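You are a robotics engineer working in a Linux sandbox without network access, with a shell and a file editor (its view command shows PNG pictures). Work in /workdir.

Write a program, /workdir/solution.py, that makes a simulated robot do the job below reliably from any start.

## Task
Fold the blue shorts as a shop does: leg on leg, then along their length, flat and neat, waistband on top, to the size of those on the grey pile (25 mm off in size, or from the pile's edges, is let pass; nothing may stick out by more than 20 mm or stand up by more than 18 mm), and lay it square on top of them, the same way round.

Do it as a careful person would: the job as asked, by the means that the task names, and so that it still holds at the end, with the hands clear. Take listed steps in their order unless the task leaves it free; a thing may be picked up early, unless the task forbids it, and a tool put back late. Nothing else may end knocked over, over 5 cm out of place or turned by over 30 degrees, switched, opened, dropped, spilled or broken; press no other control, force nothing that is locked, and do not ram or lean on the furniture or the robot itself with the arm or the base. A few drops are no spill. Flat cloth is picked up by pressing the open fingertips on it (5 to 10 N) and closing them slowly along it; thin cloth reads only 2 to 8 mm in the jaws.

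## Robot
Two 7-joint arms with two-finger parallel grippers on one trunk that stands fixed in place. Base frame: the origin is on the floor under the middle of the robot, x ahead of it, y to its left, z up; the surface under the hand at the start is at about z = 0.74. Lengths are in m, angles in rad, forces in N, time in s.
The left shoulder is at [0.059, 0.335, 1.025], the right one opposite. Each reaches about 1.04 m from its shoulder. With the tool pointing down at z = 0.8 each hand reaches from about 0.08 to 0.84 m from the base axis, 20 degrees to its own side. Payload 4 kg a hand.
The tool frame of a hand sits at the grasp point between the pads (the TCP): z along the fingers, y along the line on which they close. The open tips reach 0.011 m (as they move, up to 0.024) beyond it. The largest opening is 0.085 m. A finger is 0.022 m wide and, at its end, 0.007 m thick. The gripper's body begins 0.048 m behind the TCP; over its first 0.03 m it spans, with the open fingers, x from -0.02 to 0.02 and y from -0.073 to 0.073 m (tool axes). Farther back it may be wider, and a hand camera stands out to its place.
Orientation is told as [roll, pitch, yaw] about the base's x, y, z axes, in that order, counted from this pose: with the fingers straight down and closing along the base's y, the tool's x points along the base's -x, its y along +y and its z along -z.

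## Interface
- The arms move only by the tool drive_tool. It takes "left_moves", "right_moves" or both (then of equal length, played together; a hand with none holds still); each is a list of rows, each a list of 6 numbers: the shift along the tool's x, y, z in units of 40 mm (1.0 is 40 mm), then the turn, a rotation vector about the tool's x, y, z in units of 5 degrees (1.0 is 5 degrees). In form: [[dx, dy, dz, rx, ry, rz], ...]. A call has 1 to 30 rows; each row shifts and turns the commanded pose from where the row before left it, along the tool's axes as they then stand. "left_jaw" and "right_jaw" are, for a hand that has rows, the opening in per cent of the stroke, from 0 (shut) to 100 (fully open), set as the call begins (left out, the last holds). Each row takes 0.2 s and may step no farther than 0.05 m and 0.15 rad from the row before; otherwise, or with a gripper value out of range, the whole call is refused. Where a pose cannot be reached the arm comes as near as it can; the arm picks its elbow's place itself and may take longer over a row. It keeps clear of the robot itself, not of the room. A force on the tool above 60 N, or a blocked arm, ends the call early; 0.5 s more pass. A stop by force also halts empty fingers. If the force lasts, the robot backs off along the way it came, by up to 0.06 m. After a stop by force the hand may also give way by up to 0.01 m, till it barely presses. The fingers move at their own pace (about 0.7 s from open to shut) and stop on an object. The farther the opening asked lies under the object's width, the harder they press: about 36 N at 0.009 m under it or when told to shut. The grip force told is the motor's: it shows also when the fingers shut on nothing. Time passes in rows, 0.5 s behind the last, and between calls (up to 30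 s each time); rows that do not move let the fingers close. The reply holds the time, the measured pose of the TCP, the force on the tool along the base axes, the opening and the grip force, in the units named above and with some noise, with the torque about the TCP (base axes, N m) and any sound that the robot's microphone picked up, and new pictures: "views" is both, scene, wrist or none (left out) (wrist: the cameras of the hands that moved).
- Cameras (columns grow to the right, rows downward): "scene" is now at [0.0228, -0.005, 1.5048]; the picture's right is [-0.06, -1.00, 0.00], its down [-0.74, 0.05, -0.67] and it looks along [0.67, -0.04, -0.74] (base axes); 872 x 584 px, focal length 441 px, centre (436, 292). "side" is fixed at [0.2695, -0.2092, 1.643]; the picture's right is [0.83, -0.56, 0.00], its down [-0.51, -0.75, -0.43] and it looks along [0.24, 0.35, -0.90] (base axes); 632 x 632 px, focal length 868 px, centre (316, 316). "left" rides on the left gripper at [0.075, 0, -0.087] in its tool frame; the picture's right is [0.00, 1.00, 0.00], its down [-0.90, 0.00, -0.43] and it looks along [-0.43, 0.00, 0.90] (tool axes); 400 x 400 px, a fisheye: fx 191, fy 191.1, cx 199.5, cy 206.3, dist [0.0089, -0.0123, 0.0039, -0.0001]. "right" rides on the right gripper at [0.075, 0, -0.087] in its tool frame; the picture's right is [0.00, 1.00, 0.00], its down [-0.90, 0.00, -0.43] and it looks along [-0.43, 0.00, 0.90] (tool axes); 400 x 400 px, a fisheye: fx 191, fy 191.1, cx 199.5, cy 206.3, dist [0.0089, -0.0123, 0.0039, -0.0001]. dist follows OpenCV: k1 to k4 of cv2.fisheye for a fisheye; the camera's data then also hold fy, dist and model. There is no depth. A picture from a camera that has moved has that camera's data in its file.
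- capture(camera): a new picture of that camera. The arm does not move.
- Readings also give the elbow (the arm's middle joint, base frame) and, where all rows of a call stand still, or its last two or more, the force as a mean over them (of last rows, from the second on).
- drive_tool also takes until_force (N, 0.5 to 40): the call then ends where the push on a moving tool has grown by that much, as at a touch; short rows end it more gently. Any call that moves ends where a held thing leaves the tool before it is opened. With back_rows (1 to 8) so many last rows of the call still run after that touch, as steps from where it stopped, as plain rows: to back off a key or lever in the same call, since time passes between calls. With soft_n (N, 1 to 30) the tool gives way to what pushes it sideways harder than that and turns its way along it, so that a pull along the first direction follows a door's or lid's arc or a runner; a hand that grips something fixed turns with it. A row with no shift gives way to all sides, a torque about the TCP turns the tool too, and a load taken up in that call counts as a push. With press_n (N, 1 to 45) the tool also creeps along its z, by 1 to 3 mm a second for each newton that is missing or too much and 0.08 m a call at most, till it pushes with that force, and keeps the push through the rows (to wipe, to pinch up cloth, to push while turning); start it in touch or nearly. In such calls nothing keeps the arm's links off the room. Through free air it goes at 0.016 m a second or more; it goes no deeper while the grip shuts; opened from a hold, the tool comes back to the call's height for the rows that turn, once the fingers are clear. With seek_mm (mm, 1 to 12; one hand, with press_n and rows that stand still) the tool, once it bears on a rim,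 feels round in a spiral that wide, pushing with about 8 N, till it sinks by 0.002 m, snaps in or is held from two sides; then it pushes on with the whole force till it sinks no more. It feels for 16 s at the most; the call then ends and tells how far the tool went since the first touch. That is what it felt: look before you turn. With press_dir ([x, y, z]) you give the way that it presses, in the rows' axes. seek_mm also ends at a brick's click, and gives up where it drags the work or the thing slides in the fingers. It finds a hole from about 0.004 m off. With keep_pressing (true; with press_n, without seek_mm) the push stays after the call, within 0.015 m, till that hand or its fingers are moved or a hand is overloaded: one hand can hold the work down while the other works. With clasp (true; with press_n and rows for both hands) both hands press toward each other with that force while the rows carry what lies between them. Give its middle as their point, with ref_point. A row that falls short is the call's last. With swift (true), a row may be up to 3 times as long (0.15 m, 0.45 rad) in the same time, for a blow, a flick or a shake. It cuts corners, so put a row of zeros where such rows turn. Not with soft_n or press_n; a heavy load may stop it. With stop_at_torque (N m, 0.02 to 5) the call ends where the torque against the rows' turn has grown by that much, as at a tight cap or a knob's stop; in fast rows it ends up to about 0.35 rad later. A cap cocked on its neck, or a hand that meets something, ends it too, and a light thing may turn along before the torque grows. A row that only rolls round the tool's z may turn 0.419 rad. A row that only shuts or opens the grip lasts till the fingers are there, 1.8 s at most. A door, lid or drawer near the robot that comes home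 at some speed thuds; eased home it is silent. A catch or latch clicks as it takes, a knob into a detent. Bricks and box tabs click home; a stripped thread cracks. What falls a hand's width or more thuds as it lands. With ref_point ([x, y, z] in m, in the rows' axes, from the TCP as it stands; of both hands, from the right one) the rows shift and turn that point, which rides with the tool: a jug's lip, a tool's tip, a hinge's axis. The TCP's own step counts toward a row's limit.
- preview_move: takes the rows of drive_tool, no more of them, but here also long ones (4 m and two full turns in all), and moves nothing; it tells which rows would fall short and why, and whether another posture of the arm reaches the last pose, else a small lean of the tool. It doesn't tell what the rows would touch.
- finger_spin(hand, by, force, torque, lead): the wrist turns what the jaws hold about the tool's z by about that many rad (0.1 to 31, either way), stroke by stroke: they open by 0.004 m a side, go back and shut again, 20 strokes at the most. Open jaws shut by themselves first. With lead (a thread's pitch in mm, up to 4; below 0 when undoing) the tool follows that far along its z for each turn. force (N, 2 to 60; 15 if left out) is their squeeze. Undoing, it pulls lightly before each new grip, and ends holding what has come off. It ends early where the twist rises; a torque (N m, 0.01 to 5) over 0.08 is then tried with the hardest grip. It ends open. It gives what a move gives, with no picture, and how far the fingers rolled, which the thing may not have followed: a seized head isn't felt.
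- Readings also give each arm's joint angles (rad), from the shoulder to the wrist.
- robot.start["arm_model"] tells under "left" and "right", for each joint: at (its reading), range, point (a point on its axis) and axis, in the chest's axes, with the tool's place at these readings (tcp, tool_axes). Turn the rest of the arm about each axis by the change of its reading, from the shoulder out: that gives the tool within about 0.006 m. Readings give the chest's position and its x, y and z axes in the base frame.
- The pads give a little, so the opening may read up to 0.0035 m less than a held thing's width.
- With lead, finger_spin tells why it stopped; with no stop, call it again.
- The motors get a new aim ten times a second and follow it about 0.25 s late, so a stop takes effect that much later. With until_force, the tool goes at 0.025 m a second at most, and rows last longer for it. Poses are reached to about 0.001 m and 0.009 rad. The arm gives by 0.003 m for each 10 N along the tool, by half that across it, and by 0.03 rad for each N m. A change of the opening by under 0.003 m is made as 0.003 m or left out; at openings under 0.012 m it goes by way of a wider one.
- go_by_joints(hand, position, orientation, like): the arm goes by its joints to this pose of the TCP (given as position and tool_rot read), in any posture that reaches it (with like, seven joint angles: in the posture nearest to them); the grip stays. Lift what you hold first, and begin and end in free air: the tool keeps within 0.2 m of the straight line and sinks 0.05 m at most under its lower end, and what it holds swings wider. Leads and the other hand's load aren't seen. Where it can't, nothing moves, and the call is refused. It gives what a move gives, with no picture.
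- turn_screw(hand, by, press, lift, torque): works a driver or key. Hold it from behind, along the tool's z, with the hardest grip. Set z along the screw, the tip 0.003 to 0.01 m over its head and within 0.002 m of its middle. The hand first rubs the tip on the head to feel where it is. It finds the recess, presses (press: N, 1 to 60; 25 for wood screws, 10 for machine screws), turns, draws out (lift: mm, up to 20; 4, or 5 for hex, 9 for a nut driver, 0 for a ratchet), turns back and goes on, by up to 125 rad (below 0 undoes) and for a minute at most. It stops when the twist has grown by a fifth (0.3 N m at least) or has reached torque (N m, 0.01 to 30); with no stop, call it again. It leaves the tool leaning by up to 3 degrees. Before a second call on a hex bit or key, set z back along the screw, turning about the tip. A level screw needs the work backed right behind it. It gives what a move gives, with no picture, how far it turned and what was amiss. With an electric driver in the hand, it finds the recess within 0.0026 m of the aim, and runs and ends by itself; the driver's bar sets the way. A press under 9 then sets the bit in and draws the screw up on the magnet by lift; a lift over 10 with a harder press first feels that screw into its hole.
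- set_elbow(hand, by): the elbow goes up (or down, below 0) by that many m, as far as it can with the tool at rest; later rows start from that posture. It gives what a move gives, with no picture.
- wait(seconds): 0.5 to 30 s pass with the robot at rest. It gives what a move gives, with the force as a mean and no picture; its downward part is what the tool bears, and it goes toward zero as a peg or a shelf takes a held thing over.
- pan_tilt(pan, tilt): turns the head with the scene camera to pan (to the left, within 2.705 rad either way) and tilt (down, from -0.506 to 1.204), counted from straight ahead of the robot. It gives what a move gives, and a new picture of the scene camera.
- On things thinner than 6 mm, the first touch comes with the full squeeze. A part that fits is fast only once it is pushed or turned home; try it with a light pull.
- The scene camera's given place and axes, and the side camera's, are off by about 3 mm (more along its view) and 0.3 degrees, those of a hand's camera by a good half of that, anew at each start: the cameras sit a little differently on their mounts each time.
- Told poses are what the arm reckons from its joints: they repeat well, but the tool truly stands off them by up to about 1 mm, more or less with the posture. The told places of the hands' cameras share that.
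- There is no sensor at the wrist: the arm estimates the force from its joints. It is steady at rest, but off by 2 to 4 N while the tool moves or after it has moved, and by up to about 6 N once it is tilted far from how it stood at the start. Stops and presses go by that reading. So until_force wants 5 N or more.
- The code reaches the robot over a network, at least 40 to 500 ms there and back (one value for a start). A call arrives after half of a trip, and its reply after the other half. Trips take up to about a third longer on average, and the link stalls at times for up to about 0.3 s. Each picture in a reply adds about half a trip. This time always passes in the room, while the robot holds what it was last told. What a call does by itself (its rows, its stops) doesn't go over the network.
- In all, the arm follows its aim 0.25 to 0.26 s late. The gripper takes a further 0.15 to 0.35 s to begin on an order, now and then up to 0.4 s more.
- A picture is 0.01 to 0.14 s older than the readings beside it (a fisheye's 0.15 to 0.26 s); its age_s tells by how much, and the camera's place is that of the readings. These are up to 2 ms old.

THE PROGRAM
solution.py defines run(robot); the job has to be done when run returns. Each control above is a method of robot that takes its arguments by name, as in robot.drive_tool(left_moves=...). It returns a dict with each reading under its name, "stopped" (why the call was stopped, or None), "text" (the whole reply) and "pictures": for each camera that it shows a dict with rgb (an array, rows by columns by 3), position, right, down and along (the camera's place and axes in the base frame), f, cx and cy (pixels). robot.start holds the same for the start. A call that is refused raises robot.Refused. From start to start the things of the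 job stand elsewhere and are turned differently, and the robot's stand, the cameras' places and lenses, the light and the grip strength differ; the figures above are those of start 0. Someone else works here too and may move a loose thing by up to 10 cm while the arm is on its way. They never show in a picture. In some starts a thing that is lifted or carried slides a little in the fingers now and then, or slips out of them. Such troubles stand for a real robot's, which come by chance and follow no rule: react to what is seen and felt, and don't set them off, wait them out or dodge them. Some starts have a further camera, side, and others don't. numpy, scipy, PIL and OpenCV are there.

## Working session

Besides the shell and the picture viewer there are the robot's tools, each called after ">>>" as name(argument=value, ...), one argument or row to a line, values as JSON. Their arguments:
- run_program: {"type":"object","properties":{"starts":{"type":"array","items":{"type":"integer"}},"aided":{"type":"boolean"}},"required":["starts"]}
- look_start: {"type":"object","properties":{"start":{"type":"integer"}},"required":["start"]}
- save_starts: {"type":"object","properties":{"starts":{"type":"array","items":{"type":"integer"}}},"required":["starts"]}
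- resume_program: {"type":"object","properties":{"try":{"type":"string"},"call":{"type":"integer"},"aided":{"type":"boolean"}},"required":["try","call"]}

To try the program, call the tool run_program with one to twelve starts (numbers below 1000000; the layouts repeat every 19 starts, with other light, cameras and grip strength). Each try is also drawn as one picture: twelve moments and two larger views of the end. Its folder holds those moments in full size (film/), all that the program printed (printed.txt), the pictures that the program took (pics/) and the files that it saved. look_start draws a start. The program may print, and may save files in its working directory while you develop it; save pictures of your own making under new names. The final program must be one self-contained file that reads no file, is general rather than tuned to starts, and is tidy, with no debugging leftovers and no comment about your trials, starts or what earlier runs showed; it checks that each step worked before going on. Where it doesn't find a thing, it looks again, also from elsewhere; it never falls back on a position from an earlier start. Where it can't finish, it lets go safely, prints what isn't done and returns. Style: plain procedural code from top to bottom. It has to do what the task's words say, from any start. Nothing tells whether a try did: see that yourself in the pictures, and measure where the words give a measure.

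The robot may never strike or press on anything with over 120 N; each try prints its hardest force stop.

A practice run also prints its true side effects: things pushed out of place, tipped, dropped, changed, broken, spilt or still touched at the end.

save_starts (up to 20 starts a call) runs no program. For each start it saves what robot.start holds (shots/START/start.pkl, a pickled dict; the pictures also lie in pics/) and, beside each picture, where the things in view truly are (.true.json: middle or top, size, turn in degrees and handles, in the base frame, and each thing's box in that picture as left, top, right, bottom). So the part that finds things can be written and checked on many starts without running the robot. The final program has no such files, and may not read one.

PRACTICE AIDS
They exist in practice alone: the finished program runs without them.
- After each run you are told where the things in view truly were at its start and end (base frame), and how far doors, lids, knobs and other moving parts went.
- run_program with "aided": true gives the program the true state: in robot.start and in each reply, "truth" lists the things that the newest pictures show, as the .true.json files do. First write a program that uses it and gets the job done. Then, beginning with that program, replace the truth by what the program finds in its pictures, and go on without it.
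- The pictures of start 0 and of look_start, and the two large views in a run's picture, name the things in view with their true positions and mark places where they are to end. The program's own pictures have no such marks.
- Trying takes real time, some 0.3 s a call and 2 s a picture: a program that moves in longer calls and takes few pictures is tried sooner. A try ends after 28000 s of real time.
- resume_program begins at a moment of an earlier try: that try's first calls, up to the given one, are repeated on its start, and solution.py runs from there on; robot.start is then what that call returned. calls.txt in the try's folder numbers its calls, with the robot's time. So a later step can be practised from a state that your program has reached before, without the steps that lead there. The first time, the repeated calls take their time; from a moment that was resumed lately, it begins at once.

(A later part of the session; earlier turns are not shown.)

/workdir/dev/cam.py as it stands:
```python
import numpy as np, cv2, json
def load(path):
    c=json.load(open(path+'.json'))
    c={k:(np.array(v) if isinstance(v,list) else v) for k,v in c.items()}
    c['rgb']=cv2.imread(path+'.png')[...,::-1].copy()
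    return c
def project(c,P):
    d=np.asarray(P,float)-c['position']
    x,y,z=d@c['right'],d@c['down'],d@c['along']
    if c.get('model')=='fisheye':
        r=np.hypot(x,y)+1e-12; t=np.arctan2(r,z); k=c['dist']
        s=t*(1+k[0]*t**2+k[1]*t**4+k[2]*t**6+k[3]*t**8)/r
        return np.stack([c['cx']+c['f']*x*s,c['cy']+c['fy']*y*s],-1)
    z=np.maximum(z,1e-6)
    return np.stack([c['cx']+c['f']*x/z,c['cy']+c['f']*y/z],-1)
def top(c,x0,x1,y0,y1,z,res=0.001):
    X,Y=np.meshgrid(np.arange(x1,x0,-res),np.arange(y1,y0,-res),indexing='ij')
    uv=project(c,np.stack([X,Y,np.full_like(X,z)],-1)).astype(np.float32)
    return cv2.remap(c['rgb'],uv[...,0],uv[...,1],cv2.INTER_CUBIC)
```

```bash
cd /workdir; cat dev/p3.py; cat dev/stage.py
```

```text
# ---------------------------------------------------------------- the steps of the job

def survey(robot):
    """Find the table and the pile, and share out the room between the pile and the table's left edge."""
    for h in HANDS:
        AIM[h] = measured(h, -SIDE[h] * (STATE[h + '_joint angles'][6] + 0.6))
        set_posture(robot, h)
    aside = note(robot.pan_tilt(pan=-0.6, tilt=0.85))['pictures']['scene']
    ahead = note(robot.pan_tilt(pan=0., tilt=0.85))['pictures']['scene']
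    ROOM.update(find_table(ahead, GRID[shorts_mask(ahead, TABLE_Z + 0.03)].mean(0)))
    for c in (ahead, aside):
        pile = find_pile(c)
        if pile is not None:
            ROOM['pile'] = pile
    if 'pile' not in ROOM:
        raise Lost('the grey pile was not found')
    ROOM['edge'] = turned(placed(FOLDED, ROOM['pile']), -ROOM['turn'])[:, 1].max()
    ROOM['middle'] = min((ROOM['edge'] + ROOM['left']) / 2, max(0.05, ROOM['edge'] + 0.36))
    ROOM['lane'] = max(ROOM['near'] + 0.18, 0.48)
    say('SETUP', V, ROOM)


def draw_out(robot, mask, attempt):
    """Hang the shorts by one point and draw them out: what trails last is a corner. End with a far-apart pair in the hands."""
    P = GRID[mask]
    around = attempt * 2.4
    corner = P[np.argmax(np.linalg.norm(P - P.mean(0) + 0.03 * heading(ROOM['turn'] + np.pi + around), axis=1))]
    out = outward(P, corner)
    trail = ROOM['turn'] - np.pi / 2
    end = on_table(ROOM['lane'], min(max(ROOM['edge'] + 0.06, -0.3) + 0.7, ROOM['left'] + 0.08))
    for i in range(4):
        pinch_corners(robot, {'left': (corner, out, out + np.pi / 2)}, 0.045, 0.018 if i else 0.024)
        hang_and_lay(robot, {'left': end}, trail, 0.68, 0.7, {'left': angle(end - SHOULDER['left'][:2]) - 0.3}, 0.2)
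        P = GRID[shorts_mask(head_view(robot))]
        corner = extreme(P, trail)
        out = outward(P, corner)
        length = np.linalg.norm(corner - tip('left')[:2])
        say('tip', corner, length)
        if length > (0.55, 0.48, 0.45, 0)[i]:
            break
        move(robot, {'left': [hand_pose('left', [*(end + 0.17 * heading(trail)), TABLE_Z + 0.06], AIM['left'][5])]}, speed=0.4)
        let_go(robot, ['left'])
    pinch_corners(robot, {'right': (corner, out, out + np.pi / 2)}, 0.045, 0.018)


def take_far_tip(robot, mask):
    """The shorts lie as a triangle: its far tip and the end farther from it are the two hems."""
    P = GRID[mask]
    far = extreme(P, ROOM['turn'])
    ends = {h: extreme(P, ROOM['turn'] + SIDE[h] * 2.0) for h in HANDS}
    ends[min(HANDS, key=lambda h: np.linalg.norm(far - ends[h]))] = far
    pinch_corners(robot, {h: (p, outward(P, p), outward(P, p)) for h, p in ends.items()}, 0.045, 0.018)


def lay_wide(robot):
    """Stretch what the hands hold and lay it out toward the robot."""
    d = tip('left') - tip('right')
    span = min(np.linalg.norm(d), 0.53)
    turn = wrap(ROOM['turn'] + np.pi / 2 - angle(d))
    ends = {h: on_table(max(ROOM['near'] + 0.03, 0.37), ROOM['middle'] + SIDE[h] * span / 2) for h in HANDS}
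    hang_and_lay(robot, ends, ROOM['turn'], 0.43, 0.53, {h: AIM[h][5] + turn for h in HANDS}, 0.025, widest=0.565)
    let_go(robot, HANDS)


def lay_flat(robot, mask, pose):
    """Take the waistband by its ends and lay the shorts flat, hems toward the robot. The hands keep their hold."""
    corners = {}
    for h in HANDS:
        out = pose[2] + SIDE[h] * np.pi / 4
        corners[h] = (corner_near(mask, placed(SEAM[0] * [1, SIDE[h]], pose), out), out, out + SIDE[h] * V['square'] * np.pi / 4)
    pinch_corners(robot, corners, 0.04, 0.02, 0.4 * V['square'])
    yaws = {h: AIM[h][5] + wrap(ROOM['turn'] - pose[2]) for h in HANDS}
    waist = max(ROOM['near'] + 0.01, 0.35) + 0.455
    middle = min(max(0.1, ROOM['edge'] + 0.33), ROOM['left'] - 0.33, 0.24)
    for i in range(2):
        span = min(0.3, np.linalg.norm(tip('left') - tip('right')) - 0.01)
        ends = {h: on_table(waist - 0.02, middle + SIDE[h] * span / 2) for h in HANDS}
        hang_and_lay(robot, ends, ROOM['turn'] + np.pi, 0.43, 0.55, yaws, 0.02, widest=0.305, lean=0.65)
        mask = shorts_mask(head_view(robot))
        pose, contrast = fit(mask, FLAT, ROOM['turn'], 5)
        P = local(GRID[mask], pose)
        gaps = [np.linalg.norm(P - c * [1, s], axis=1).min() for c in (SEAM[-1], INSEAM[0]) for s in (1, -1)]
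        say('FLAT', pose, contrast.mean(), area(mask), np.array(gaps))
        if area(mask) > 0.19 and max(gaps) < (0.03, 0.05)[i]:
            return mask, pose
        if area(mask) < 0.17:
            break
    raise Lost('the shorts do not lie flat')


def fold_legs(robot, mask, pose):
    """Lay the left leg on the right: the left hand carries the waistband's end, the right hand the hem's."""
    out = {'left': pose[2] - np.pi / 2, 'right': pose[2] - 2.25}
    ends = {'left': tip('right')[:2] + 0.004 * heading(out['left']),
            'right': corner_near(mask, placed(SEAM[-1] * MIRROR, pose), out['right']) - 0.028 * heading(out['right'])}
    let_go(robot, ['right'], brush={'right': out['left']})
    hem = pose[2] + 2.25
    corner = corner_near(mask, placed(SEAM[-1], pose), hem)
    move(robot, {'right': [hand_pose('right', [*placed([-0.38, -0.05], pose), TABLE_Z + 0.13], pose[2] + 1, 0.7 * heading(pose[2] + 1.4))]}, speed=0.45)
    pinch_corners(robot, {'right': (corner, hem, hem + 0.45)}, 0.04, 0.016, 0.72)
    start, yaw, lean = {h: tip(h) for h in HANDS}, {h: AIM[h][5] for h in HANDS}, {h: AIM[h][3:5] for h in HANDS}

    def arc(h, s):
        radius = (ends[h] - start[h][:2]) / 2
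        z = start[h][2] + (floor(ends[h]) + 0.02 - start[h][2]) * s + 0.75 * np.linalg.norm(radius) * np.sin(np.pi * s)
        p = [*(start[h][:2] + radius * (1 - np.cos(np.pi * s))), z]
        return p, yaw[h] - wrap(2 * (yaw[h] - pose[2])) * s, lean[h] if h == 'left' else lean[h] * (1 - s) + 0.7 * np.sin(np.pi * s) * heading(pose[2] + np.pi / 2)

    move(robot, path(HANDS, arc, np.linspace(0.06, 1, 14)), speed=[0.15] + [0.24] * 11 + [0.15, 0.1])
    let_go(robot, HANDS, brush=out)


def fold_onto_pile(robot, pose):
    """Lift the halved shorts at the crotch, so that they fold over, and lay them on the pile with the legs under."""
    pictures = hand_views(robot, {'left': placed([-0.22, -0.1], pose), 'right': ROOM['pile'][:2] - on_table(0, max(0, ROOM['edge'] + 0.2))})
    pile = find_pile(pictures['right'])
    if pile is not None:
        ROOM['pile'] = pile
    mask = shorts_mask(pictures['left'], TABLE_Z + 0.01)
    pose, contrast = fit(mask, HALF, pose[2], 20)
    P = local(GRID[mask], pose)
    say('HALF', pose, contrast.mean(), area(mask), P.min(0), P.max(0))
    if contrast.mean() < 0.6:
        raise Lost('the legs do not lie on each other')
    width = V['w']
    grips = {'left': -0.03, 'right': P[abs(P[:, 0] + 0.277) < 0.01, 1].min() + V['inset']}
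    tilt = {'left': 0.2, 'right': 0.}
    at = {h: placed([-0.277, y], pose) for h, y in grips.items()}
    poses = {h: pinch_pose(h, p, floor(p) + 0.008, pose[2] - np.pi / 2, width, tilt[h]) for h, p in at.items()}
    hover(robot, poses, width)
    pinch(robot, poses, V['force'])
    high, low = PILE_Z + 0.277 - width / 2 + 0.02, PILE_Z + 0.02

    def laying(h, s, goal, extra):
        x = 0.137 + extra + (width / 2 - 0.274 - extra) * s
        p = [*placed([x, 0.155 + grips[h]], goal), low + (high - low) * (1 - s) ** 1.35]
        return fold_pose(h, p, goal[2], V['roll'] * s, tilt[h])

    for offset, extra in [(0, 0.07), (0, 0.05)] + [(d, 0.035) for d in np.arange(0, 0.5, 0.02)]:
        goal = np.array([*placed(offset * np.array([-0.2, 0.98]), ROOM['pile']), ROOM['pile'][2]])
        if all(laying(h, s, goal, extra) is not None for h in HANDS for s in (0, 0.1, 1)):
            break
    say('GOAL', goal, offset, extra)
    start = {h: tip(h) for h in HANDS}
    move(robot, {h: [fold_pose(h, [*start[h][:2], z], pose[2], 0, tilt[h]) for z in (start[h][2] + 0.04, high + 0.01)] for h in HANDS},
         speed=[0.1, 0.2], views='both')

    def carrying(h, s):
        p = start[h][:2] + (placed([0.137 + extra, 0.155 + grips[h]], goal) - start[h][:2]) * s
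        return fold_pose(h, [*p, high + 0.01 * (1 - s ** 4)], pose[2] + wrap(goal[2] - pose[2]) * s, 0, tilt[h])

    move(robot, {h: [carrying(h, s) for s in np.linspace(0.1, 1, 10)] for h in HANDS}, speed=[0.15] + [0.24] * 8 + [0.12], hold=2, views='both')
    move(robot, {h: [laying(h, s, goal, extra) for s in np.linspace(0.1, 1, 10)] for h in HANDS}, speed=[0.18] * 9 + [0.1], views='both')
    let_go(robot, HANDS, 0.03, brush={h: goal[2] + np.pi for h in HANDS})
    return goal, offset


def inspect(robot, goal):
    mask = shorts_mask(hand_views(robot, {'right': goal[:2]})['right'], PILE_Z + 0.008)
    pose, contrast = fit(mask, FOLDED, goal[2], 25)
    P = local(GRID[mask], ROOM['pile'])
    say('FOLDED', local(pose[:2], ROOM['pile']), pose[2] - ROOM['pile'][2], contrast.mean(), area(mask), P.min(0), P.max(0))
    return mask, pose


def pull_square(robot, mask, pose):
    """Draw the folded shorts the rest of the way onto the pile, by the edge of the legs."""
    P = local(GRID[mask], pose)
    grip = np.array([0.015, P[abs(P[:, 0] - 0.015) < 0.01, 1].min() + 0.03])
    p = placed(grip, pose)
    shift = placed(grip, ROOM['pile']) - p
    q = pinch_pose('right', p + shift, PILE_Z + 0.008, closing_along('right', p + shift, pose[2]), 0.04)
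    poses = {'right': shifted(q, 0, -shift)}
    hover(robot, poses, 0.04)
    if V['drag'] == 'pinch':
        pinch(robot, poses)
        move(robot, {'right': [shifted(AIM['right'], 0.008), shifted(AIM['right'], 0.008, shift)]}, speed=0.08, views='both')
        let_go(robot, ['right'])
    else:
        q = poses['right']
        move(robot, {'right': [shifted(q, 0.012), q]}, speed=[0.2, 0.08])
        drive(robot, still(['right'], 2), press_n=3)
        drive(robot, {'right': [shifted(AIM['right'], 0, shift * s) for s in np.linspace(0, 1, 16)[1:]]}, press_n=3, views='both')
        let_go(robot, ['right'])


def smooth(robot, pose):
    for p, out in (((-0.12, 0.125), np.pi), ((-0.12, -0.09), np.pi), ((0.115, -0.01), -0.8), ((0.02, -0.125), -1.3)):
        a, b = (placed(np.array(p) + k * heading(out), pose) for k in (-0.04, 0.04))
        p = placed(p, pose)
        yaw = closing_along('right', p, pose[2] + out)
        if V['smooth'] == 'pat':
            q = pinch_pose('right', p, PILE_Z + 0.02, yaw, 0.012)
            move(robot, {'right': [shifted(q, 0.05), q]}, speed=[0.35, 0.15], **jaws(['right'], 0.012))
            drive(robot, still(['right'], 2), press_n=6)
        else:
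            qa, qb = (pinch_pose('right', c, PILE_Z + 0.017, yaw, 0.012) for c in (a, b))
            move(robot, {'right': [shifted(qa, 0.05), qa, qb]}, speed=[0.35, 0.15, 0.1], **jaws(['right'], 0.012))
        move(robot, {'right': [shifted(AIM['right'], 0.06)]}, views='wrist')


def do_job(robot):
    wide = False
    for attempt in range(9):
        if STATE['t'] > 215: raise Done()
        try:
            park(robot)
            mask = shorts_mask(head_view(robot))
            pose, contrast = fit(mask, HIPS, ROOM['turn'], 35, 0.02)
            say('STATE', wide, area(mask), pose, contrast.mean())
            if contrast.mean() > 0.78 and area(mask) > 0.12:
                wide = False
                mask, pose = lay_flat(robot, mask, pose)
                fold_legs(robot, mask, pose)
                park(robot)
                goal, offset = fold_onto_pile(robot, pose)
                park(robot)
                head_view(robot)
                mask, pose = inspect(robot, goal)
                if offset:
                    pull_square(robot, mask, pose)
                    mask, pose = inspect(robot, ROOM['pile'])
                smooth(robot, pose)
                inspect(robot, ROOM['pile'])
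                return park(robot)
            if wide and area(mask) > 0.085:
                wide = False
                take_far_tip(robot, mask)
            else:
                wide = False
                draw_out(robot, mask, attempt)
            lay_wide(robot)
            wide = True
        except Lost as why:
            say('LOST', str(why))
            put_down(robot)


def run(robot):
    note(robot.start)
    i = [0, 4, 7, 8, 18, 6, 16, 11, 3, 10, 9, 13, 1, 5, 12, 14, 15, 17, 2].index(start_number() % 19)
    V.update(square=i % 3 != 2, w=(0.035, 0.05)[i % 2], force=(7, 10)[i // 2 % 2], inset=(0.03, 0.04)[i // 4 % 2], roll=(0, 0.8)[(i + i // 2) % 2],
             drag=('pinch', 'press')[i in (7, 9)], smooth=('pat', 'skim')[i // 3 % 2])
    try:
        survey(robot)
        do_job(robot)
    except (Done, Lost) as e:
        say('END', repr(e))
"""stage.py RUN TAG [cam] [offset] [starts]: montage of the picture taken at each log line holding TAG"""
import sys, glob, re, os, numpy as np, cv2
sys.path.insert(0, '/workdir/dev')
from cam import *
def events(d):
    groups = sorted({int(os.path.basename(f).split('_')[0]) for f in glob.glob(d + '/pics/*.png') if re.match(r'\d+_', os.path.basename(f))})
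    L = open(d + '/log.txt').read().split('\n')
    if any('PIC' in l for l in L):
        calls = [int(l[1:].split('|')[0]) for l in L if ' PIC' in l]
        return L, dict(zip(calls, groups[len(groups) - len(calls):]))
    calls = sorted({int(l[1:].split('|')[0]) for l in L if 'views=' in l or 'TRUTH' in l})
    return L, dict(zip(calls[::-1], groups[::-1]))
def tile(ims, cols):
    while len(ims) % cols: ims.append(np.zeros_like(ims[0]))
    return np.vstack([np.hstack(ims[i:i + cols]) for i in range(0, len(ims), cols)])
if __name__ == '__main__':
    run, tag = sys.argv[1:3]
    cam = sys.argv[3] if len(sys.argv) > 3 else 'scene'
    off = int(sys.argv[4]) if len(sys.argv) > 4 else 0
    dirs = ['runs/%s_start%s' % (run, s) for s in sys.argv[5].split(',')] if len(sys.argv) > 5 else sorted(glob.glob('runs/%s_start*' % run), key=lambda d: int(d.split('start')[1]))
    half = float(os.environ.get('HALF', 0.37)); px = int(os.environ.get('PX', 440)); ims = []
    for d in dirs:
        if not os.path.exists(d + '/log.txt'): continue
        L, ev = events(d)
        for l in L:
            if re.search(tag, l):
                n = int(l[1:].split('|')[0])
                cs = [k for k in sorted(ev) if os.path.exists('%s/pics/%03d_%s.png' % (d, ev[k], cam))]
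                before = [k for k in cs if k <= n]
                i = len(before) - 1 + off
                if not 0 <= i < len(cs): continue
                c = load('%s/pics/%03d_%s' % (d, ev[cs[i]], cam))
                if os.environ.get('RAW'):
                    im = cv2.resize(c['rgb'], (px, px * c['rgb'].shape[0] // c['rgb'].shape[1]), interpolation=cv2.INTER_CUBIC)
                else:
                    t = top(c, 0.1, 1.2, -1.1, 0.9, 0.745, 0.01).astype(float)
                    m = ((t[..., 2] - t[..., 0]) / (t[..., 2] + t[..., 0] + 12) > 0.13) & (t[..., 2] > t[..., 1])
                    ii, jj = np.nonzero(m)
                    x, y = (1.2 - 0.01 * np.median(ii), 0.9 - 0.01 * np.median(jj)) if len(ii) else (0.6, 0)
                    im = cv2.resize(top(c, x - half, x + half, y - half, y + half, float(os.environ.get('Z', 0.745)), 2 * half / px), (px, px))
                    im = np.clip(im.astype(float) * float(os.environ.get('GAIN', 1.25)), 0, 255).astype(np.uint8)
                im = np.ascontiguousarray(im)
                cv2.putText(im, '%s #%d' % (d.split('start')[1], cs[i]), (4, 18), 0, 0.6, (255, 0, 0), 2)
                ims.append(im)
    cv2.imwrite(os.environ.get('OUT', 'dev/v.png'), tile(ims, int(os.environ.get('COLS', 4)))[..., ::-1])
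```

View /workdir/start0/pics/000_side.png

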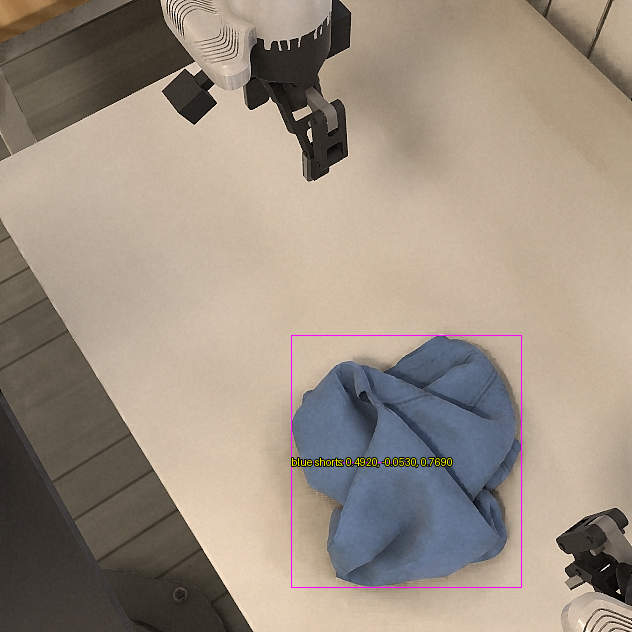

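```bash
cd /workdir; ls runs/013_start3 runs/013_start3/film; cat runs/013_start3/log.txt | cut -c1-260; cat shots/0/pics/*scene*.true.json 2>/dev/null | head -80
```

```text
runs/013_start3:
calls.txt
film
film.png
log.txt
pics
printed.txt
solution.py

runs/013_start3/film:
00_0s.png
01_18s.png
02_29s.png
03_57s.png
04_74s.png
05_89s.png
06_108s.png
07_131s.png
08_150s.png
09_190s.png
10_204s.png
11_224s.png
[0|  0.0|   0] PIC
[0|  0.0|   0]    TRUTH 0.829 0.2 [[0.457, -0.162, 0.748], [0.444, -0.278, 0.741], [0.602, -0.248, 0.742], [0.502, -0.13, 0.745]] [0.608, -0.142, 0.742] [[0.465, -0.105, 0.741], [0.404, -0.292, 0.741], [0.567, -0.346, 0.752], [0.65, -0.132, 0.75]]
[1|  7.2|   7] posture left [0.38, 0.57, 1.08, 0.003, -0.002, -0.001] [-1.461, 0.464, -1.264, 1.48, 0.438, 1.515, 0.206]
[2| 16.5|  15] posture right [0.38, -0.57, 1.08, 0.0, 0.0, -0.002] [-1.456, 0.466, -1.267, 1.48, 0.445, 1.518, 0.197]
[3| 17.9|  18] PIC
[3| 17.9|  18]    TRUTH 0.829 0.2 [[0.457, -0.162, 0.748], [0.444, -0.278, 0.741], [0.602, -0.248, 0.742], [0.502, -0.13, 0.745]] [0.608, -0.142, 0.742] [[0.465, -0.105, 0.741], [0.404, -0.292, 0.741], [0.567, -0.346, 0.752], [0.65, -0.132, 0.75]]
[4| 19.8|  21] PIC
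[4| 19.8|  21]    TRUTH 0.829 0.2 [[0.457, -0.162, 0.748], [0.444, -0.278, 0.741], [0.602, -0.248, 0.742], [0.502, -0.13, 0.745]] [0.608, -0.142, 0.742] [[0.465, -0.105, 0.741], [0.404, -0.292, 0.741], [0.567, -0.346, 0.752], [0.65, -0.132, 0.75]]
[4| 19.8|  21] pile [0.584, -0.729, -0.296] 0.137 [0.586, -0.747, -0.262]
[4| 19.8|  21] pile [0.586, -0.735, -0.286] 0.086 [0.586, -0.747, -0.262]
[4| 19.8|  21] SETUP {'square': False, 'w': 0.035, 'force': 7, 'inset': 0.03, 'roll': 0, 'drag': 'pinch', 'smooth': 'pat'} {'turn': np.float64(0.0), 'near': np.float64(0.27250592287659314), 'left': np.float64(0.34896832731244065), 'pile': array([ 0.58630734, -
[5| 21.5|  23]   drive 1 swift=True  ('l', [0.38, 0.57, 1.08, 0.0, 0.0, 0.0], [0.5, -2.0, 0.0], 0.0853, [-1.4, -1.3, 0.2]) ('r', [0.38, -0.57, 1.08, 0.0, 0.0, 0.0], [0.2, 1.7, -0.5], 0.0853, [-1.5, -1.3, 0.2])
[6| 21.5|  24] PIC
[6| 21.5|  24]    TRUTH 0.829 0.2 [[0.457, -0.162, 0.748], [0.444, -0.278, 0.741], [0.602, -0.248, 0.742], [0.502, -0.13, 0.745]] [0.608, -0.142, 0.742] [[0.465, -0.105, 0.741], [0.404, -0.292, 0.741], [0.567, -0.346, 0.752], [0.65, -0.132, 0.75]]
[6| 21.5|  24] STATE False 0.051 [0.685, -0.229, -0.676] 0.386
[7| 26.7|  30] PIC
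[7| 26.7|  30]    TRUTH 0.829 0.2 [[0.457, -0.162, 0.748], [0.444, -0.278, 0.741], [0.602, -0.248, 0.742], [0.502, -0.13, 0.745]] [0.608, -0.142, 0.742] [[0.465, -0.105, 0.741], [0.404, -0.292, 0.741], [0.567, -0.346, 0.752], [0.65, -0.132, 0.75]]
[7| 26.7|  30]   drive 11 views=wrist left_ja=53 swift=True  ('l', [0.436, -0.281, 0.854, 0.423, 0.121, 0.278], [0.3, -2.1, -0.5], 0.0452, [1.1, -0.6, -1.7])
[7| 26.7|  30] pinch ('left', [0.412, -0.288], [0.41, -0.275])
[8| 28.7|  41]   drive 4   ('l', [0.439, -0.267, 0.768, 0.192, 0.055, 0.278], [1.7, -0.9, 4.0], 0.0455, [0.9, -0.7, -1.7])
[9| 29.9|  58]   drive 2 press_n=7  ('l', [0.44, -0.267, 0.768, 0.194, 0.051, 0.28], [1.1, -0.9, 5.5], 0.0455, [0.9, -0.7, -1.7])
[10| 32.2|  93]   drive 1 press_n=7 left_ja=0  ('l', [0.441, -0.267, 0.772, 0.195, 0.051, 0.282], [2.0, -0.7, 8.7], 0.0075, [0.9, -0.7, -1.7])
[11| 36.3| 145]   drive 16 swift=True  ('l', [0.467, -0.281, 1.467, 0.696, -1.05, 0.068], [0.5, -3.3, -2.1], 0.0055, [0.6, -1.0, -1.4])
[12| 41.1| 203]   drive 20   ('l', [0.48, 0.4, 0.964, 0.0, 0.0, -0.147], [1.4, -1.6, -2.6], 0.0049, [-0.9, -1.2, -0.3])
[13| 41.1| 209] PIC
[13| 41.1| 209]    TRUTH 0.962 0.24 [[0.393, 0.146, 0.741], [0.415, 0.388, 0.775], [0.526, 0.107, 0.761], [0.472, 0.161, 0.741]] [0.553, 0.228, 0.741] [[0.4, 0.388, 0.798], [0.37, 0.162, 0.742], [0.575, 0.117, 0.772], [0.58, 0.325, 0.81]]
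[13| 41.1| 209] tip [0.512, 0.105] 0.296
[14| 43.2| 229]   drive 3 swift=True  ('l', [0.48, 0.23, 0.824, 0.0, 0.0, -0.147], [1.9, -1.5, -0.1], 0.0049, [-0.4, -1.0, -0.8])
[15| 44.8| 244]   drive 1 left_ja=47  ('l', [0.48, 0.23, 0.824, 0.0, 0.0, -0.147], [2.4, -1.4, -0.2], 0.04, [-0.4, -1.0, -0.8])
[16| 46.0| 253]   drive 2   ('l', [0.48, 0.23, 0.914, 0.0, 0.0, -0.147], [3.0, -1.5, 0.1], 0.04, [-0.4, -1.1, -0.7])
[17| 48.3| 261] PIC
[17| 48.3| 261]    TRUTH 0.827 0.23 [[0.393, 0.146, 0.741], [0.386, 0.351, 0.744], [0.535, 0.101, 0.76], [0.473, 0.16, 0.741]] [0.553, 0.227, 0.741] [[0.403, 0.368, 0.756], [0.37, 0.162, 0.742], [0.583, 0.117, 0.771], [0.587, 0.34, 0.759]]
[17| 48.3| 261]   drive 7 views=wrist left_ja=53 swift=True  ('l', [0.511, 0.123, 0.852, 0.0, -0.0, -1.518], [1.5, 0.1, -0.3], 0.0447, [-0.2, -1.2, 0.3])
[17| 48.3| 261] pinch ('left', [0.512, 0.105], [0.512, 0.094])
[18| 50.0| 268]   drive 3   ('l', [0.511, 0.112, 0.767, 0.0, -0.0, -1.518], [1.9, -0.6, 7.7], 0.0455, [-0.1, -1.1, 0.2])
[19| 51.2| 280]   drive 2 press_n=7  ('l', [0.511, 0.113, 0.766, 0.004, 0.007, -1.517], [1.4, -0.4, 6.9], 0.0452, [-0.1, -1.1, 0.2])
[20| 57.1| 364]   drive 1 press_n=7 left_ja=0  ('l', [0.511, 0.112, 0.77, 0.002, 0.009, -1.517], [4.5, 0.9, 6.2], 0.0067, [-0.1, -1.1, 0.2])
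[21| 61.6| 421]   drive 18 swift=True  ('l', [0.467, -0.281, 1.467, 0.696, -1.05, -0.832], [0.3, -3.0, -1.7], 0.0035, [0.6, -1.2, -0.5])
[22| 66.7| 464]   drive 21   ('l', [0.48, 0.4, 0.964, 0.0, 0.0, -0.147], [1.3, -1.6, -2.1], 0.0035, [-0.9, -1.3, -0.3])
[23| 66.7| 468] PIC
[23| 66.7| 468]    TRUTH 0.95 0.29 [[0.567, 0.14, 0.755], [0.489, 0.067, 0.757], [0.498, 0.399, 0.937], [0.527, 0.349, 0.874]] [0.499, 0.431, 0.765] [[0.501, 0.431, 0.775], [0.414, 0.438, 0.791], [0.328, 0.097, 0.76], [0.525, 0.08, 0.742]]
[23| 66.7| 468] tip [0.491, 0.077] 0.323
[24| 68.7| 483]   drive 3 swift=True  ('l', [0.48, 0.23, 0.824, 0.0, 0.0, -0.147], [2.3, -0.4, 0.5], 0.0035, [-0.4, -1.0, -0.9])
[25| 70.3| 497]   drive 1 left_ja=47  ('l', [0.48, 0.23, 0.824, 0.0, 0.0, -0.147], [1.6, -1.2, 0.0], 0.0409, [-0.4, -1.0, -0.9])
[26| 71.6| 506]   drive 2   ('l', [0.48, 0.23, 0.914, 0.0, 0.0, -0.147], [1.4, -1.3, 0.0], 0.0409, [-0.5, -1.1, -0.7])
[27| 73.6| 510] PIC
[27| 73.6| 510]    TRUTH 0.806 0.28 [[0.566, 0.136, 0.755], [0.488, 0.066, 0.755], [0.503, 0.241, 0.796], [0.56, 0.274, 0.749]] [0.511, 0.391, 0.717] [[0.511, 0.391, 0.717], [0.35, 0.37, 0.765], [0.328, 0.096, 0.759], [0.525, 0.079, 0.742]]
[27| 73.6| 510]   drive 6 views=wrist left_ja=53 swift=True  ('l', [0.489, 0.095, 0.852, 0.0, -0.0, -1.429], [1.5, -1.0, -1.6], 0.0447, [-0.1, -1.3, 0.1])
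[27| 73.6| 510] pinch ('left', [0.491, 0.077], [0.495, 0.072])
[28| 75.3| 515]   drive 3   ('l', [0.493, 0.089, 0.767, 0.0, -0.0, -1.429], [1.3, -0.2, 2.7], 0.0447, [-0.1, -1.2, 0.1])
[29| 76.5| 525]   drive 2 press_n=7  ('l', [0.491, 0.09, 0.764, -0.007, -0.001, -1.433], [1.1, -0.5, 5.6], 0.0447, [-0.1, -1.2, 0.1])
[30| 79.0| 546]   drive 1 press_n=7 left_ja=0  ('l', [0.492, 0.089, 0.767, -0.004, 0.001, -1.433], [0.7, -0.8, 6.0], 0.0075, [-0.1, -1.2, 0.1])
[31| 83.5| 587]   drive 18 swift=True  ('l', [0.467, -0.281, 1.467, 0.696, -1.05, -0.79], [1.8, -4.1, -0.8], 0.0043, [0.6, -1.2, -0.6])
[32| 88.7| 636]   drive 21   ('l', [0.48, 0.4, 0.964, 0.0, 0.0, -0.147], [1.7, -1.8, -2.3], 0.0043, [-0.9, -1.3, -0.4])
[33| 88.7| 642] PIC
[33| 88.7| 642]    TRUTH 0.952 0.33 [[0.511, -0.178, 0.753], [0.503, 0.395, 0.952], [0.452, 0.14, 0.745], [0.348, -0.032, 0.742]] [0.49, 0.048, 0.745] [[0.45, 0.42, 0.925], [0.365, -0.137, 0.753], [0.511, -0.178, 0.753], [0.497, 0.412, 0.926]]
[33| 88.7| 642] tip [0.519, -0.169] 0.57
[34| 93.0| 676] PIC
[34| 93.0| 676]    TRUTH 0.952 0.33 [[0.512, -0.178, 0.753], [0.504, 0.395, 0.952], [0.452, 0.14, 0.745], [0.348, -0.032, 0.742]] [0.49, 0.048, 0.745] [[0.451, 0.42, 0.926], [0.365, -0.137, 0.753], [0.512, -0.178, 0.753], [0.498, 0.412, 0.926]]
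[34| 93.0| 676]   drive 7 views=wrist right_j=53 swift=True  ('r', [0.51, -0.153, 0.852, 0.0, -0.0, -1.045], [0.7, 1.3, -0.9], 0.0452, [0.4, -0.0, -1.4])
[34| 93.0| 676] pinch ('right', [0.519, -0.169], [0.512, -0.174])
[35| 95.5| 695]   drive 3   ('r', [0.503, -0.158, 0.767, 0.0, -0.0, -1.045], [0.2, 1.0, -0.2], 0.0452, [0.4, 0.0, -1.4])
[36| 96.8| 705]   drive 2 press_n=7  ('r', [0.503, -0.157, 0.765, 0.003, 0.002, -1.046], [-0.1, 0.3, 5.1], 0.0455, [0.4, 0.0, -1.4])
[37|102.6| 754]   drive 1 press_n=7 right_j=0  ('r', [0.504, -0.156, 0.767, 0.007, 0.002, -1.044], [0.9, 0.7, 6.9], 0.0029, [0.4, 0.0, -1.4])
[38|106.6| 783]   drive 14 swift=True  ('l', [0.881, 0.17, 1.224, 0.941, -0.189, -0.169], [1.9, -3.3, 0.6], 0.0043, [-0.1, -1.1, -0.4]) ('r', [0.881, -0.364, 1.224, 0.929, -0.032, -1.065], [1.4, 1.8, -0.7], 0.0029, [-0.0, 0.1, -1.0])
[39|108.1| 792]   drive 3   ('l', [0.881, 0.184, 1.224, 0.944, -0.173, -0.169], [1.3, -3.8, 0.6], 0.0043, [-0.1, -1.1, -0.4]) ('r', [0.881, -0.378, 1.224, 0.929, -0.049, -1.065], [1.4, 2.9, 1.2], 0.0029, [-0.0, 0.0, -1.0])
[40|109.5| 801]   drive 3   ('l', [0.88, 0.187, 1.224, 0.945, -0.17, -0.169], [1.3, -4.4, -0.2], 0.0043, [-0.1, -1.1, -0.4]) ('r', [0.881, -0.381, 1.224, 0.929, -0.052, -1.065], [1.3, 1.9, -0.1], 0.0029, [-0.0, 0.1, -1.0])
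[41|113.7| 857]   drive 16   ('l', [0.37, 0.183, 0.789, 0.0, 0.0, -0.191], [2.1, -1.4, 0.9], 0.0043, [-0.2, -1.0, -1.3]) ('r', [0.372, -0.382, 0.789, -0.089, 0.013, -1.087], [0.3, 0.2, -0.7], 0.0029, [-0.2, 0.0, -0.9])
[42|115.4| 875]   drive 1 left_ja=47 right_j=47  ('l', [0.37, 0.183, 0.789, 0.0, 0.0, -0.191], [1.5, -1.6, 0.4], 0.0403, [-0.3, -1.0, -1.3]) ('r', [0.372, -0.382, 0.789, -0.089, 0.013, -1.087], [0.4, -0.2, 0.3], 0.0397, [-0.2, 0.0, -0.9])
[43|116.7| 887]   drive 2   ('l', [0.37, 0.183, 0.879, 0.0, 0.0, -0.191], [0.7, -0.6, -0.2], 0.0403, [-0.4, -1.3, -1.1]) ('r', [0.376, -0.383, 0.879, -0.089, 0.013, -1.087], [0.6, 0.2, 0.5], 0.0397, [-0.1, 0.0, -0.9])
[44|119.0| 893]   drive 6 swift=True  ('l', [0.38, 0.57, 1.08, 0.0, 0.0, 0.0], [2.7, -1.7, -0.9], 0.0403, [-1.5, -1.7, -0.1]) ('r', [0.38, -0.57, 1.08, 0.0, 0.0, 0.0], [-1.1, 3.0, 0.4], 0.0397, [-1.2, -0.8, 0.4])
[45|119.0| 895] PIC
[45|119.0| 895]    TRUTH 0.778 0.71 [[0.372, -0.401, 0.775], [0.379, 0.212, 0.772], [0.731, 0.142, 0.742], [0.779, -0.226, 0.75]] [0.76, -0.041, 0.749] [[0.731, 0.142, 0.742], [0.341, 0.209, 0.741], [0.361, -0.395, 0.778], [0.778, -0.229, 0.742]]
[45|119.0| 895] STATE True 0.17 [0.763, -0.04, 0.116] 0.997
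[46|122.4| 900] PIC
[46|122.4| 900]    TRUTH 0.778 0.71 [[0.372, -0.401, 0.775], [0.379, 0.212, 0.772], [0.731, 0.142, 0.742], [0.779, -0.226, 0.75]] [0.76, -0.041, 0.749] [[0.731, 0.142, 0.742], [0.341, 0.209, 0.741], [0.361, -0.395, 0.778], [0.778, -0.229, 0.742]]
[46|122.4| 900]   drive 8 views=wrist left_ja=47 right_j=47 swift=True  ('l', [0.717, 0.127, 0.852, 0.0, -0.0, -0.669], [2.3, -0.9, 0.3], 0.0403, [0.1, -1.2, 0.0]) ('r', [0.772, -0.199, 0.854, 0.074, 0.094, 0.902], [1.5, 1.6, 0.5], 0.0397, [-0.0, -0.8, 0.6])
[46|122.4| 900] pinch ('left', [0.73, 0.143], [0.73, 0.138]) ('right', [0.785, -0.214], [0.775, -0.227])
[47|124.4| 907]   drive 3   ('l', [0.718, 0.122, 0.767, 0.0, -0.0, -0.669], [1.5, -1.8, 3.4], 0.0409, [0.0, -1.2, -0.0]) ('r', [0.761, -0.212, 0.768, 0.05, 0.063, 0.902], [0.7, 0.8, 6.3], 0.04, [-0.0, -0.7, 0.5])
[48|125.6| 919]   drive 2 press_n=7  ('l', [0.718, 0.122, 0.765, -0.002, -0.005, -0.669], [0.2, -1.3, 5.9], 0.0409, [0.0, -1.2, 0.0]) ('r', [0.76, -0.214, 0.767, 0.043, 0.065, 0.901], [0.3, 0.5, 6.8], 0.04, [-0.0, -0.7, 0.5])
[49|131.5| 984]   drive 1 press_n=7 left_ja=0 right_j=0  ('l', [0.717, 0.119, 0.767, -0.001, -0.012, -0.669], [0.4, -3.1, 7.0], 0.0035, [0.0, -1.2, -0.0]) ('r', [0.759, -0.211, 0.769, 0.049, 0.072, 0.904], [0.5, 5.5, 7.6], 0.0041, [-0.0, -0.7, 0.5])
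[50|135.4|1017]   drive 15 swift=True  ('l', [0.242, 0.174, 1.233, -0.306, -0.217, -0.727], [0.4, -2.0, -1.1], 0.0032, [-0.8, -2.0, -0.5]) ('r', [0.243, -0.136, 1.232, -0.348, 0.202, 0.846], [-1.2, 0.6, -2.4], 0.0032, [-0.5, -1.0, 0.2])
[51|140.2|1050]   drive 16   ('l', [0.77, 0.169, 0.779, 0.65, -0.0, -0.785], [0.5, -2.0, 1.4], 0.0032, [-0.2, -1.0, -0.7]) ('r', [0.77, -0.131, 0.779, 0.65, -0.0, 0.787], [0.4, 1.5, 3.0], 0.0032, [0.2, -0.2, -0.7])
[52|140.2|1054] PIC
[52|140.2|1054]    TRUTH 0.776 0.93 [[0.33, -0.27, 0.754], [0.333, 0.313, 0.755], [0.796, 0.172, 0.755], [0.785, -0.135, 0.754]] [0.806, 0.023, 0.749] [[0.796, 0.172, 0.755], [0.333, 0.321, 0.742], [0.33, -0.27, 0.754], [0.777, -0.151, 0.741]]
[52|140.2|1054] FLAT [0.791, 0.004, -0.086] 0.759 0.223 [0.016, 0.001, 0.001, 0.004]
[53|142.5|1064]   drive 1 right_j=47  ('r', [0.77, -0.131, 0.779, 0.65, -0.0, 0.787], [1.4, 1.0, 5.0], 0.0409, [0.3, -0.2, -0.7])
[54|145.1|1079]   drive 5   ('r', [0.742, -0.176, 0.861, 0.65, -0.0, 0.787], [-0.1, 0.4, -1.2], 0.0403, [0.1, -0.3, -0.5])
[55|146.9|1090]   drive 5 swift=True  ('r', [0.406, -0.027, 0.89, 0.111, 0.616, 0.914], [-0.3, -0.9, -0.1], 0.0403, [-0.3, -1.1, -0.2])
[56|149.8|1108] PIC
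[56|149.8|1108]    TRUTH 0.775 0.93 [[0.33, -0.27, 0.753], [0.334, 0.313, 0.755], [0.796, 0.172, 0.755], [0.782, -0.162, 0.75]] [0.807, 0.01, 0.745] [[0.796, 0.172, 0.755], [0.334, 0.321, 0.742], [0.33, -0.27, 0.753], [0.786, -0.165, 0.742]]
[56|149.8|1108]   drive 5 views=wrist right_j=47 swift=True  ('r', [0.345, 0.305, 0.854, 0.362, 0.622, 1.043], [0.3, 0.9, -0.8], 0.0403, [1.3, 0.2, -0.5])
[56|149.8|1108] pinch ('right', [0.339, 0.324], [0.337, 0.318])
[57|151.5|1117]   drive 3   ('r', [0.343, 0.3, 0.769, 0.342, 0.588, 1.043], [-0.6, -1.6, 8.4], 0.0403, [1.3, 0.2, -0.5])
[58|152.7|1124]   drive 2 press_n=7  ('r', [0.346, 0.301, 0.767, 0.346, 0.584, 1.042], [-0.5, -1.5, 8.3], 0.0403, [1.3, 0.2, -0.5])
[59|158.6|1176]   drive 1 press_n=7 right_j=0  ('r', [0.348, 0.299, 0.768, 0.343, 0.582, 1.039], [2.0, -3.2, 9.5], 0.0041, [1.3, 0.2, -0.5])
[60|165.7|1242]   drive 30   ('l', [0.77, -0.133, 0.792, 0.675, -0.016, 0.562], [-3.6, -3.8, 1.9], 0.0029, [0.5, -1.0, -1.9]) ('r', [0.359, -0.24, 0.807, -0.109, 0.059, -1.128], [3.7, 2.7, -0.1], 0.0041, [-0.4, -0.9, -2.1])
[61|167.1|1256]   drive 3   ('l', [0.77, -0.135, 0.779, 0.675, -0.016, 0.613], [-3.9, -4.4, 5.2], 0.0029, [0.5, -1.0, -1.9]) ('r', [0.359, -0.241, 0.784, -0.115, -0.036, -1.21], [4.9, 0.4, 4.7], 0.0041, [-0.3, -0.8, -2.3])
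[62|169.6|1285]   drive 1 left_ja=47 right_j=47  ('l', [0.77, -0.135, 0.779, 0.675, -0.016, 0.613], [2.4, -3.9, 1.6], 0.04, [0.5, -1.0, -1.9]) ('r', [0.359, -0.241, 0.784, -0.115, -0.036, -1.21], [1.0, 0.7, 0.0], 0.04, [-0.3, -0.8, -2.3])
[63|171.4|1299]   drive 5   ('l', [0.741, -0.179, 0.86, 0.675, -0.016, 0.613], [2.1, -3.6, 0.3], 0.04, [0.6, -1.1, -1.8]) ('r', [0.332, -0.272, 0.874, -0.115, -0.036, -1.21], [0.0, 0.7, -0.9], 0.04, [-0.5, -1.0, -2.1])
[64|174.9|1305]   drive 10 swift=True  ('l', [0.38, 0.57, 1.08, 0.0, 0.0, 0.0], [1.8, -1.6, -1.0], 0.04, [-1.4, -2.0, -0.4]) ('r', [0.38, -0.57, 1.08, 0.0, 0.0, 0.0], [0.5, 1.1, -0.4], 0.04, [-1.5, -1.8, -0.2])
[65|177.7|1310] PIC
[65|177.7|1310]    TRUTH 0.789 0.44 [[0.33, -0.278, 0.746], [0.32, -0.238, 0.761], [0.773, -0.159, 0.768], [0.772, -0.199, 0.748]] [0.798, -0.11, 0.748] [[0.777, -0.026, 0.764], [0.342, -0.009, 0.755], [0.325, -0.273, 0.757], [0.788, -0.197, 0.778]]
[65|177.7|1310]   drive 8 views=wrist swift=True  ('l', [0.517, -0.039, 1.074, 0.0, 0.0, -0.685], [1.3, -0.9, -0.2], 0.04, [0.4, -1.4, -0.4]) ('r', [0.538, -0.699, 1.074, 0.024, -0.018, -0.649], [0.0, 2.1, 0.2], 0.04, [-1.0, -1.3, -0.4])
[65|177.7|1310] pile [0.598, -0.751, -0.262] 0.256 [0.586, -0.747, -0.262]
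[65|177.7|1310] HALF [0.807, -0.033, -0.156] 0.831 0.099 [-0.454, -0.307] [0.023, 0.0]
[66|181.4|1315] PIC
[66|181.4|1315]    TRUTH 0.789 0.44 [[0.33, -0.278, 0.746], [0.32, -0.238, 0.761], [0.773, -0.159, 0.768], [0.772, -0.199, 0.748]] [0.798, -0.11, 0.748] [[0.777, -0.026, 0.764], [0.342, -0.009, 0.755], [0.325, -0.273, 0.757], [0.788, -0.197, 0.778]]
[66|181.4|1315]   drive 7 views=wrist left_ja=41 right_j=41 swift=True  ('l', [0.527, -0.025, 0.858, -0.031, -0.198, -1.727], [1.2, -1.5, 0.6], 0.0348, [-0.0, -1.5, 0.4]) ('r', [0.495, -0.229, 0.857, 0.012, 0.079, -1.727], [-0.4, 0.7, -1.4], 0.0348, [0.1, -0.1
[67|183.2|1321]   drive 3   ('l', [0.527, -0.025, 0.773, -0.031, -0.198, -1.727], [1.6, -1.5, 4.5], 0.0351, [-0.0, -1.4, 0.4]) ('r', [0.495, -0.229, 0.772, 0.012, 0.079, -1.727], [0.1, -0.5, 6.7], 0.0351, [0.1, -0.1, -1.9])
[68|184.4|1332]   drive 2 press_n=7  ('l', [0.528, -0.023, 0.769, -0.03, -0.194, -1.723], [0.7, -0.4, 6.7], 0.0351, [-0.0, -1.4, 0.4]) ('r', [0.493, -0.23, 0.77, 0.012, 0.074, -1.727], [0.0, -0.1, 7.2], 0.0351, [0.1, -0.1, -1.9])
[69|190.2|1396]   drive 1 press_n=7 left_ja=0 right_j=0  ('l', [0.528, -0.023, 0.77, -0.028, -0.197, -1.722], [0.7, -2.0, 7.6], 0.0061, [-0.0, -1.4, 0.4]) ('r', [0.494, -0.23, 0.771, 0.008, 0.077, -1.726], [-0.8, -0.4, 6.5], 0.0032, [0.1, -0.1, -1.9])
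[69|190.2|1396] GOAL [0.618, -0.431, -0.262] 0.32 0.035
[70|193.1|1430] PIC
[70|193.1|1430]    TRUTH 1.076 0.14 [[0.468, 0.067, 0.741], [0.436, -0.27, 0.911], [0.527, -0.135, 0.784], [0.52, -0.054, 0.745]] [0.544, -0.072, 0.778] [[0.461, 0.068, 0.752], [0.424, -0.263, 0.912], [0.478, -0.283, 0.918], [0.569, 0.073, 0.891]]
[70|193.1|1430]   drive 9 views=both  ('l', [0.528, -0.023, 1.085, -0.031, -0.198, -1.727], [1.1, -2.5, -0.9], 0.0023, [0.1, -1.6, 0.6]) ('r', [0.494, -0.228, 1.086, 0.0, -0.0, -1.727], [0.4, 1.4, -1.3], 0.002, [0.2, 0.0, -2.0])
[71|198.6|1482] PIC
[71|198.6|1482]    TRUTH 1.056 0.15 [[0.77, -0.271, 0.742], [0.704, -0.6, 0.898], [0.825, -0.481, 0.777], [0.79, -0.368, 0.751]] [0.851, -0.408, 0.766] [[0.77, -0.271, 0.742], [0.694, -0.591, 0.899], [0.741, -0.623, 0.909], [0.875, -0.277, 0.871]]
[71|198.6|1482]   drive 20 views=both  ('l', [0.798, -0.339, 1.055, 1.067, -0.932, -2.214], [1.4, -3.5, -0.7], 0.0023, [0.5, -1.2, 0.2]) ('r', [0.751, -0.56, 1.074, 0.386, -0.104, -1.833], [1.4, 1.9, -2.3], 0.002, [-0.3, 0.1, -1.5])
[72|203.8|1534] PIC
[72|203.8|1534]    TRUTH 0.807 0.34 [[0.761, -0.273, 0.741], [0.565, -0.553, 0.748], [0.75, -0.473, 0.778], [0.757, -0.352, 0.751]] [0.789, -0.383, 0.765] [[0.572, -0.234, 0.753], [0.467, -0.503, 0.778], [0.754, -0.496, 0.767], [0.797, -0.289, 0.747]]
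[72|203.8|1534]   drive 18 views=both  ('l', [0.534, -0.272, 0.815, 0.016, -0.315, -1.848], [2.5, -0.9, -0.3], 0.0023, [0.6, -1.4, 0.7]) ('r', [0.479, -0.487, 0.816, 0.0, -0.0, -1.833], [1.9, 0.9, 0.4], 0.002, [-0.3, 0.1, -1.4])
[73|206.0|1554]   drive 1 left_ja=35 right_j=35  ('l', [0.534, -0.272, 0.815, 0.016, -0.315, -1.848], [1.4, -0.4, -0.5], 0.0304, [0.6, -1.4, 0.7]) ('r', [0.479, -0.487, 0.816, 0.0, -0.0, -1.833], [1.6, 0.6, 0.6], 0.0299, [-0.3, 0.1, -1.4])
[74|208.0|1566]   drive 5   ('l', [0.49, -0.248, 0.903, 0.016, -0.315, -1.848], [2.1, -1.9, 0.4], 0.0304, [0.5, -1.5, 0.5]) ('r', [0.435, -0.476, 0.906, 0.0, 0.0, -1.833], [0.6, 1.6, -0.8], 0.0299, [-0.3, 0.1, -1.4])
[75|211.3|1570]   drive 10 swift=True  ('l', [0.38, 0.57, 1.08, 0.0, 0.0, 0.0], [1.4, -3.1, -0.5], 0.0304, [-1.4, -1.9, -0.3]) ('r', [0.38, -0.57, 1.08, 0.0, 0.0, 0.0], [0.4, -0.2, 0.2], 0.0299, [-1.3, -0.9, 0.4])
[76|211.3|1572] PIC
[76|211.3|1572]    TRUTH 0.799 0.35 [[0.762, -0.273, 0.741], [0.566, -0.553, 0.747], [0.751, -0.473, 0.778], [0.757, -0.352, 0.751]] [0.789, -0.383, 0.765] [[0.72, -0.203, 0.751], [0.504, -0.29, 0.766], [0.547, -0.556, 0.758], [0.764, -0.487, 0.754]]
[77|213.6|1575] PIC
[77|213.6|1575]    TRUTH 0.799 0.35 [[0.762, -0.273, 0.741], [0.566, -0.553, 0.747], [0.751, -0.473, 0.778], [0.757, -0.352, 0.751]] [0.789, -0.383, 0.765] [[0.72, -0.203, 0.751], [0.504, -0.29, 0.766], [0.547, -0.556, 0.758], [0.764, -0.487, 0.754]]
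[77|213.6|1575]   drive 4 views=wrist swift=True  ('r', [0.559, -0.421, 1.074, 0.0, 0.0, -0.171], [1.4, -0.4, 1.4], 0.0299, [-0.6, -0.8, -0.3])
[77|213.6|1575] FOLDED [-0.058, 0.338] 0.011 0.574 0.075 [-0.201, 0.179] [0.106, 0.545]
[78|216.5|1579] PIC
[78|216.5|1579]    TRUTH 0.799 0.35 [[0.762, -0.273, 0.741], [0.566, -0.553, 0.747], [0.751, -0.473, 0.778], [0.757, -0.352, 0.751]] [0.789, -0.383, 0.765] [[0.72, -0.203, 0.751], [0.504, -0.29, 0.766], [0.547, -0.556, 0.758], [0.764, -0.487, 0.754]]
[78|216.5|1579]   drive 9 views=wrist right_j=47 swift=True  ('r', [0.627, -0.477, 0.889, -0.06, -0.232, -1.822], [1.0, 1.2, -0.2], 0.04, [-0.0, 0.2, -1.7])
[79|218.2|1582]   drive 3   ('r', [0.627, -0.477, 0.804, -0.06, -0.232, -1.822], [1.1, -0.4, 0.7], 0.04, [-0.0, 0.2, -1.7])
[80|219.4|1587]   drive 2 press_n=7  ('r', [0.626, -0.477, 0.796, -0.062, -0.235, -1.821], [1.0, 1.8, 1.1], 0.04, [-0.0, 0.2, -1.7])
[81|221.0|1592]   drive 1 press_n=7 right_j=0  ('r', [0.626, -0.478, 0.795, -0.062, -0.235, -1.821], [0.7, 1.4, 0.4], 0.0, [-0.0, 0.2, -1.7])
[81|221.0|1592] LOST the fingers shut on nothing
[82|222.7|1598]   drive 1 left_ja=47 right_j=47  ('l', [0.38, 0.57, 1.08, 0.0, 0.0, 0.0], [1.5, -0.5, 0.3], 0.0403, [-1.4, -1.9, -0.3]) ('r', [0.626, -0.478, 0.795, -0.062, -0.235, -1.821], [0.3, 1.1, -0.4], 0.04, [-0.0, 0.2, -1.7])
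[83|224.1|1601]   drive 2   ('l', [0.38, 0.57, 1.17, 0.0, 0.0, 0.0], [1.9, -2.3, 0.1], 0.0403, [-1.4, -1.6, 0.0]) ('r', [0.629, -0.469, 0.884, -0.062, -0.235, -1.821], [-1.2, 1.6, -0.2], 0.04, [0.0, 0.2, -1.7])
[83|224.1|1601] END Done()
{"time_s": 0.0, "things": [{"name": "blue shorts", "centre": [0.492, -0.053, 0.769], "corners": [[0.444, 0.074, 0.741], [0.361, -0.104, 0.741], [0.516, -0.177, 0.752], [0.615, 0.041, 0.742]], "top_z": 0.829, "own_corners": [[0.429, 0.019, 0.748], [0.402, -0.095, 0.741], [0.562, -0.084, 0.742], [0.478, 0.045, 0.745]], "lies_open": 0.2, "neck": [0.581, 0.02, 0.742], "box": [377, 313, 504, 434]}, {"name": "folded grey shorts", "centre": [0.49, -0.463, 0.764], "size": [0.317, 0.278, 0.016], "yaw": -97.0, "tilt": 0, "foot_top_z": [0.756, 0.772], "box": [558, 302, 733, 426]}, {"name": "folded grey shorts", "centre": [0.483, -0.467, 0.748], "size": [0.317, 0.278, 0.016], "yaw": -100.0, "tilt": 0, "foot_top_z": [0.737, 0.758], "box": [568, 311, 728, 429]}]}
```

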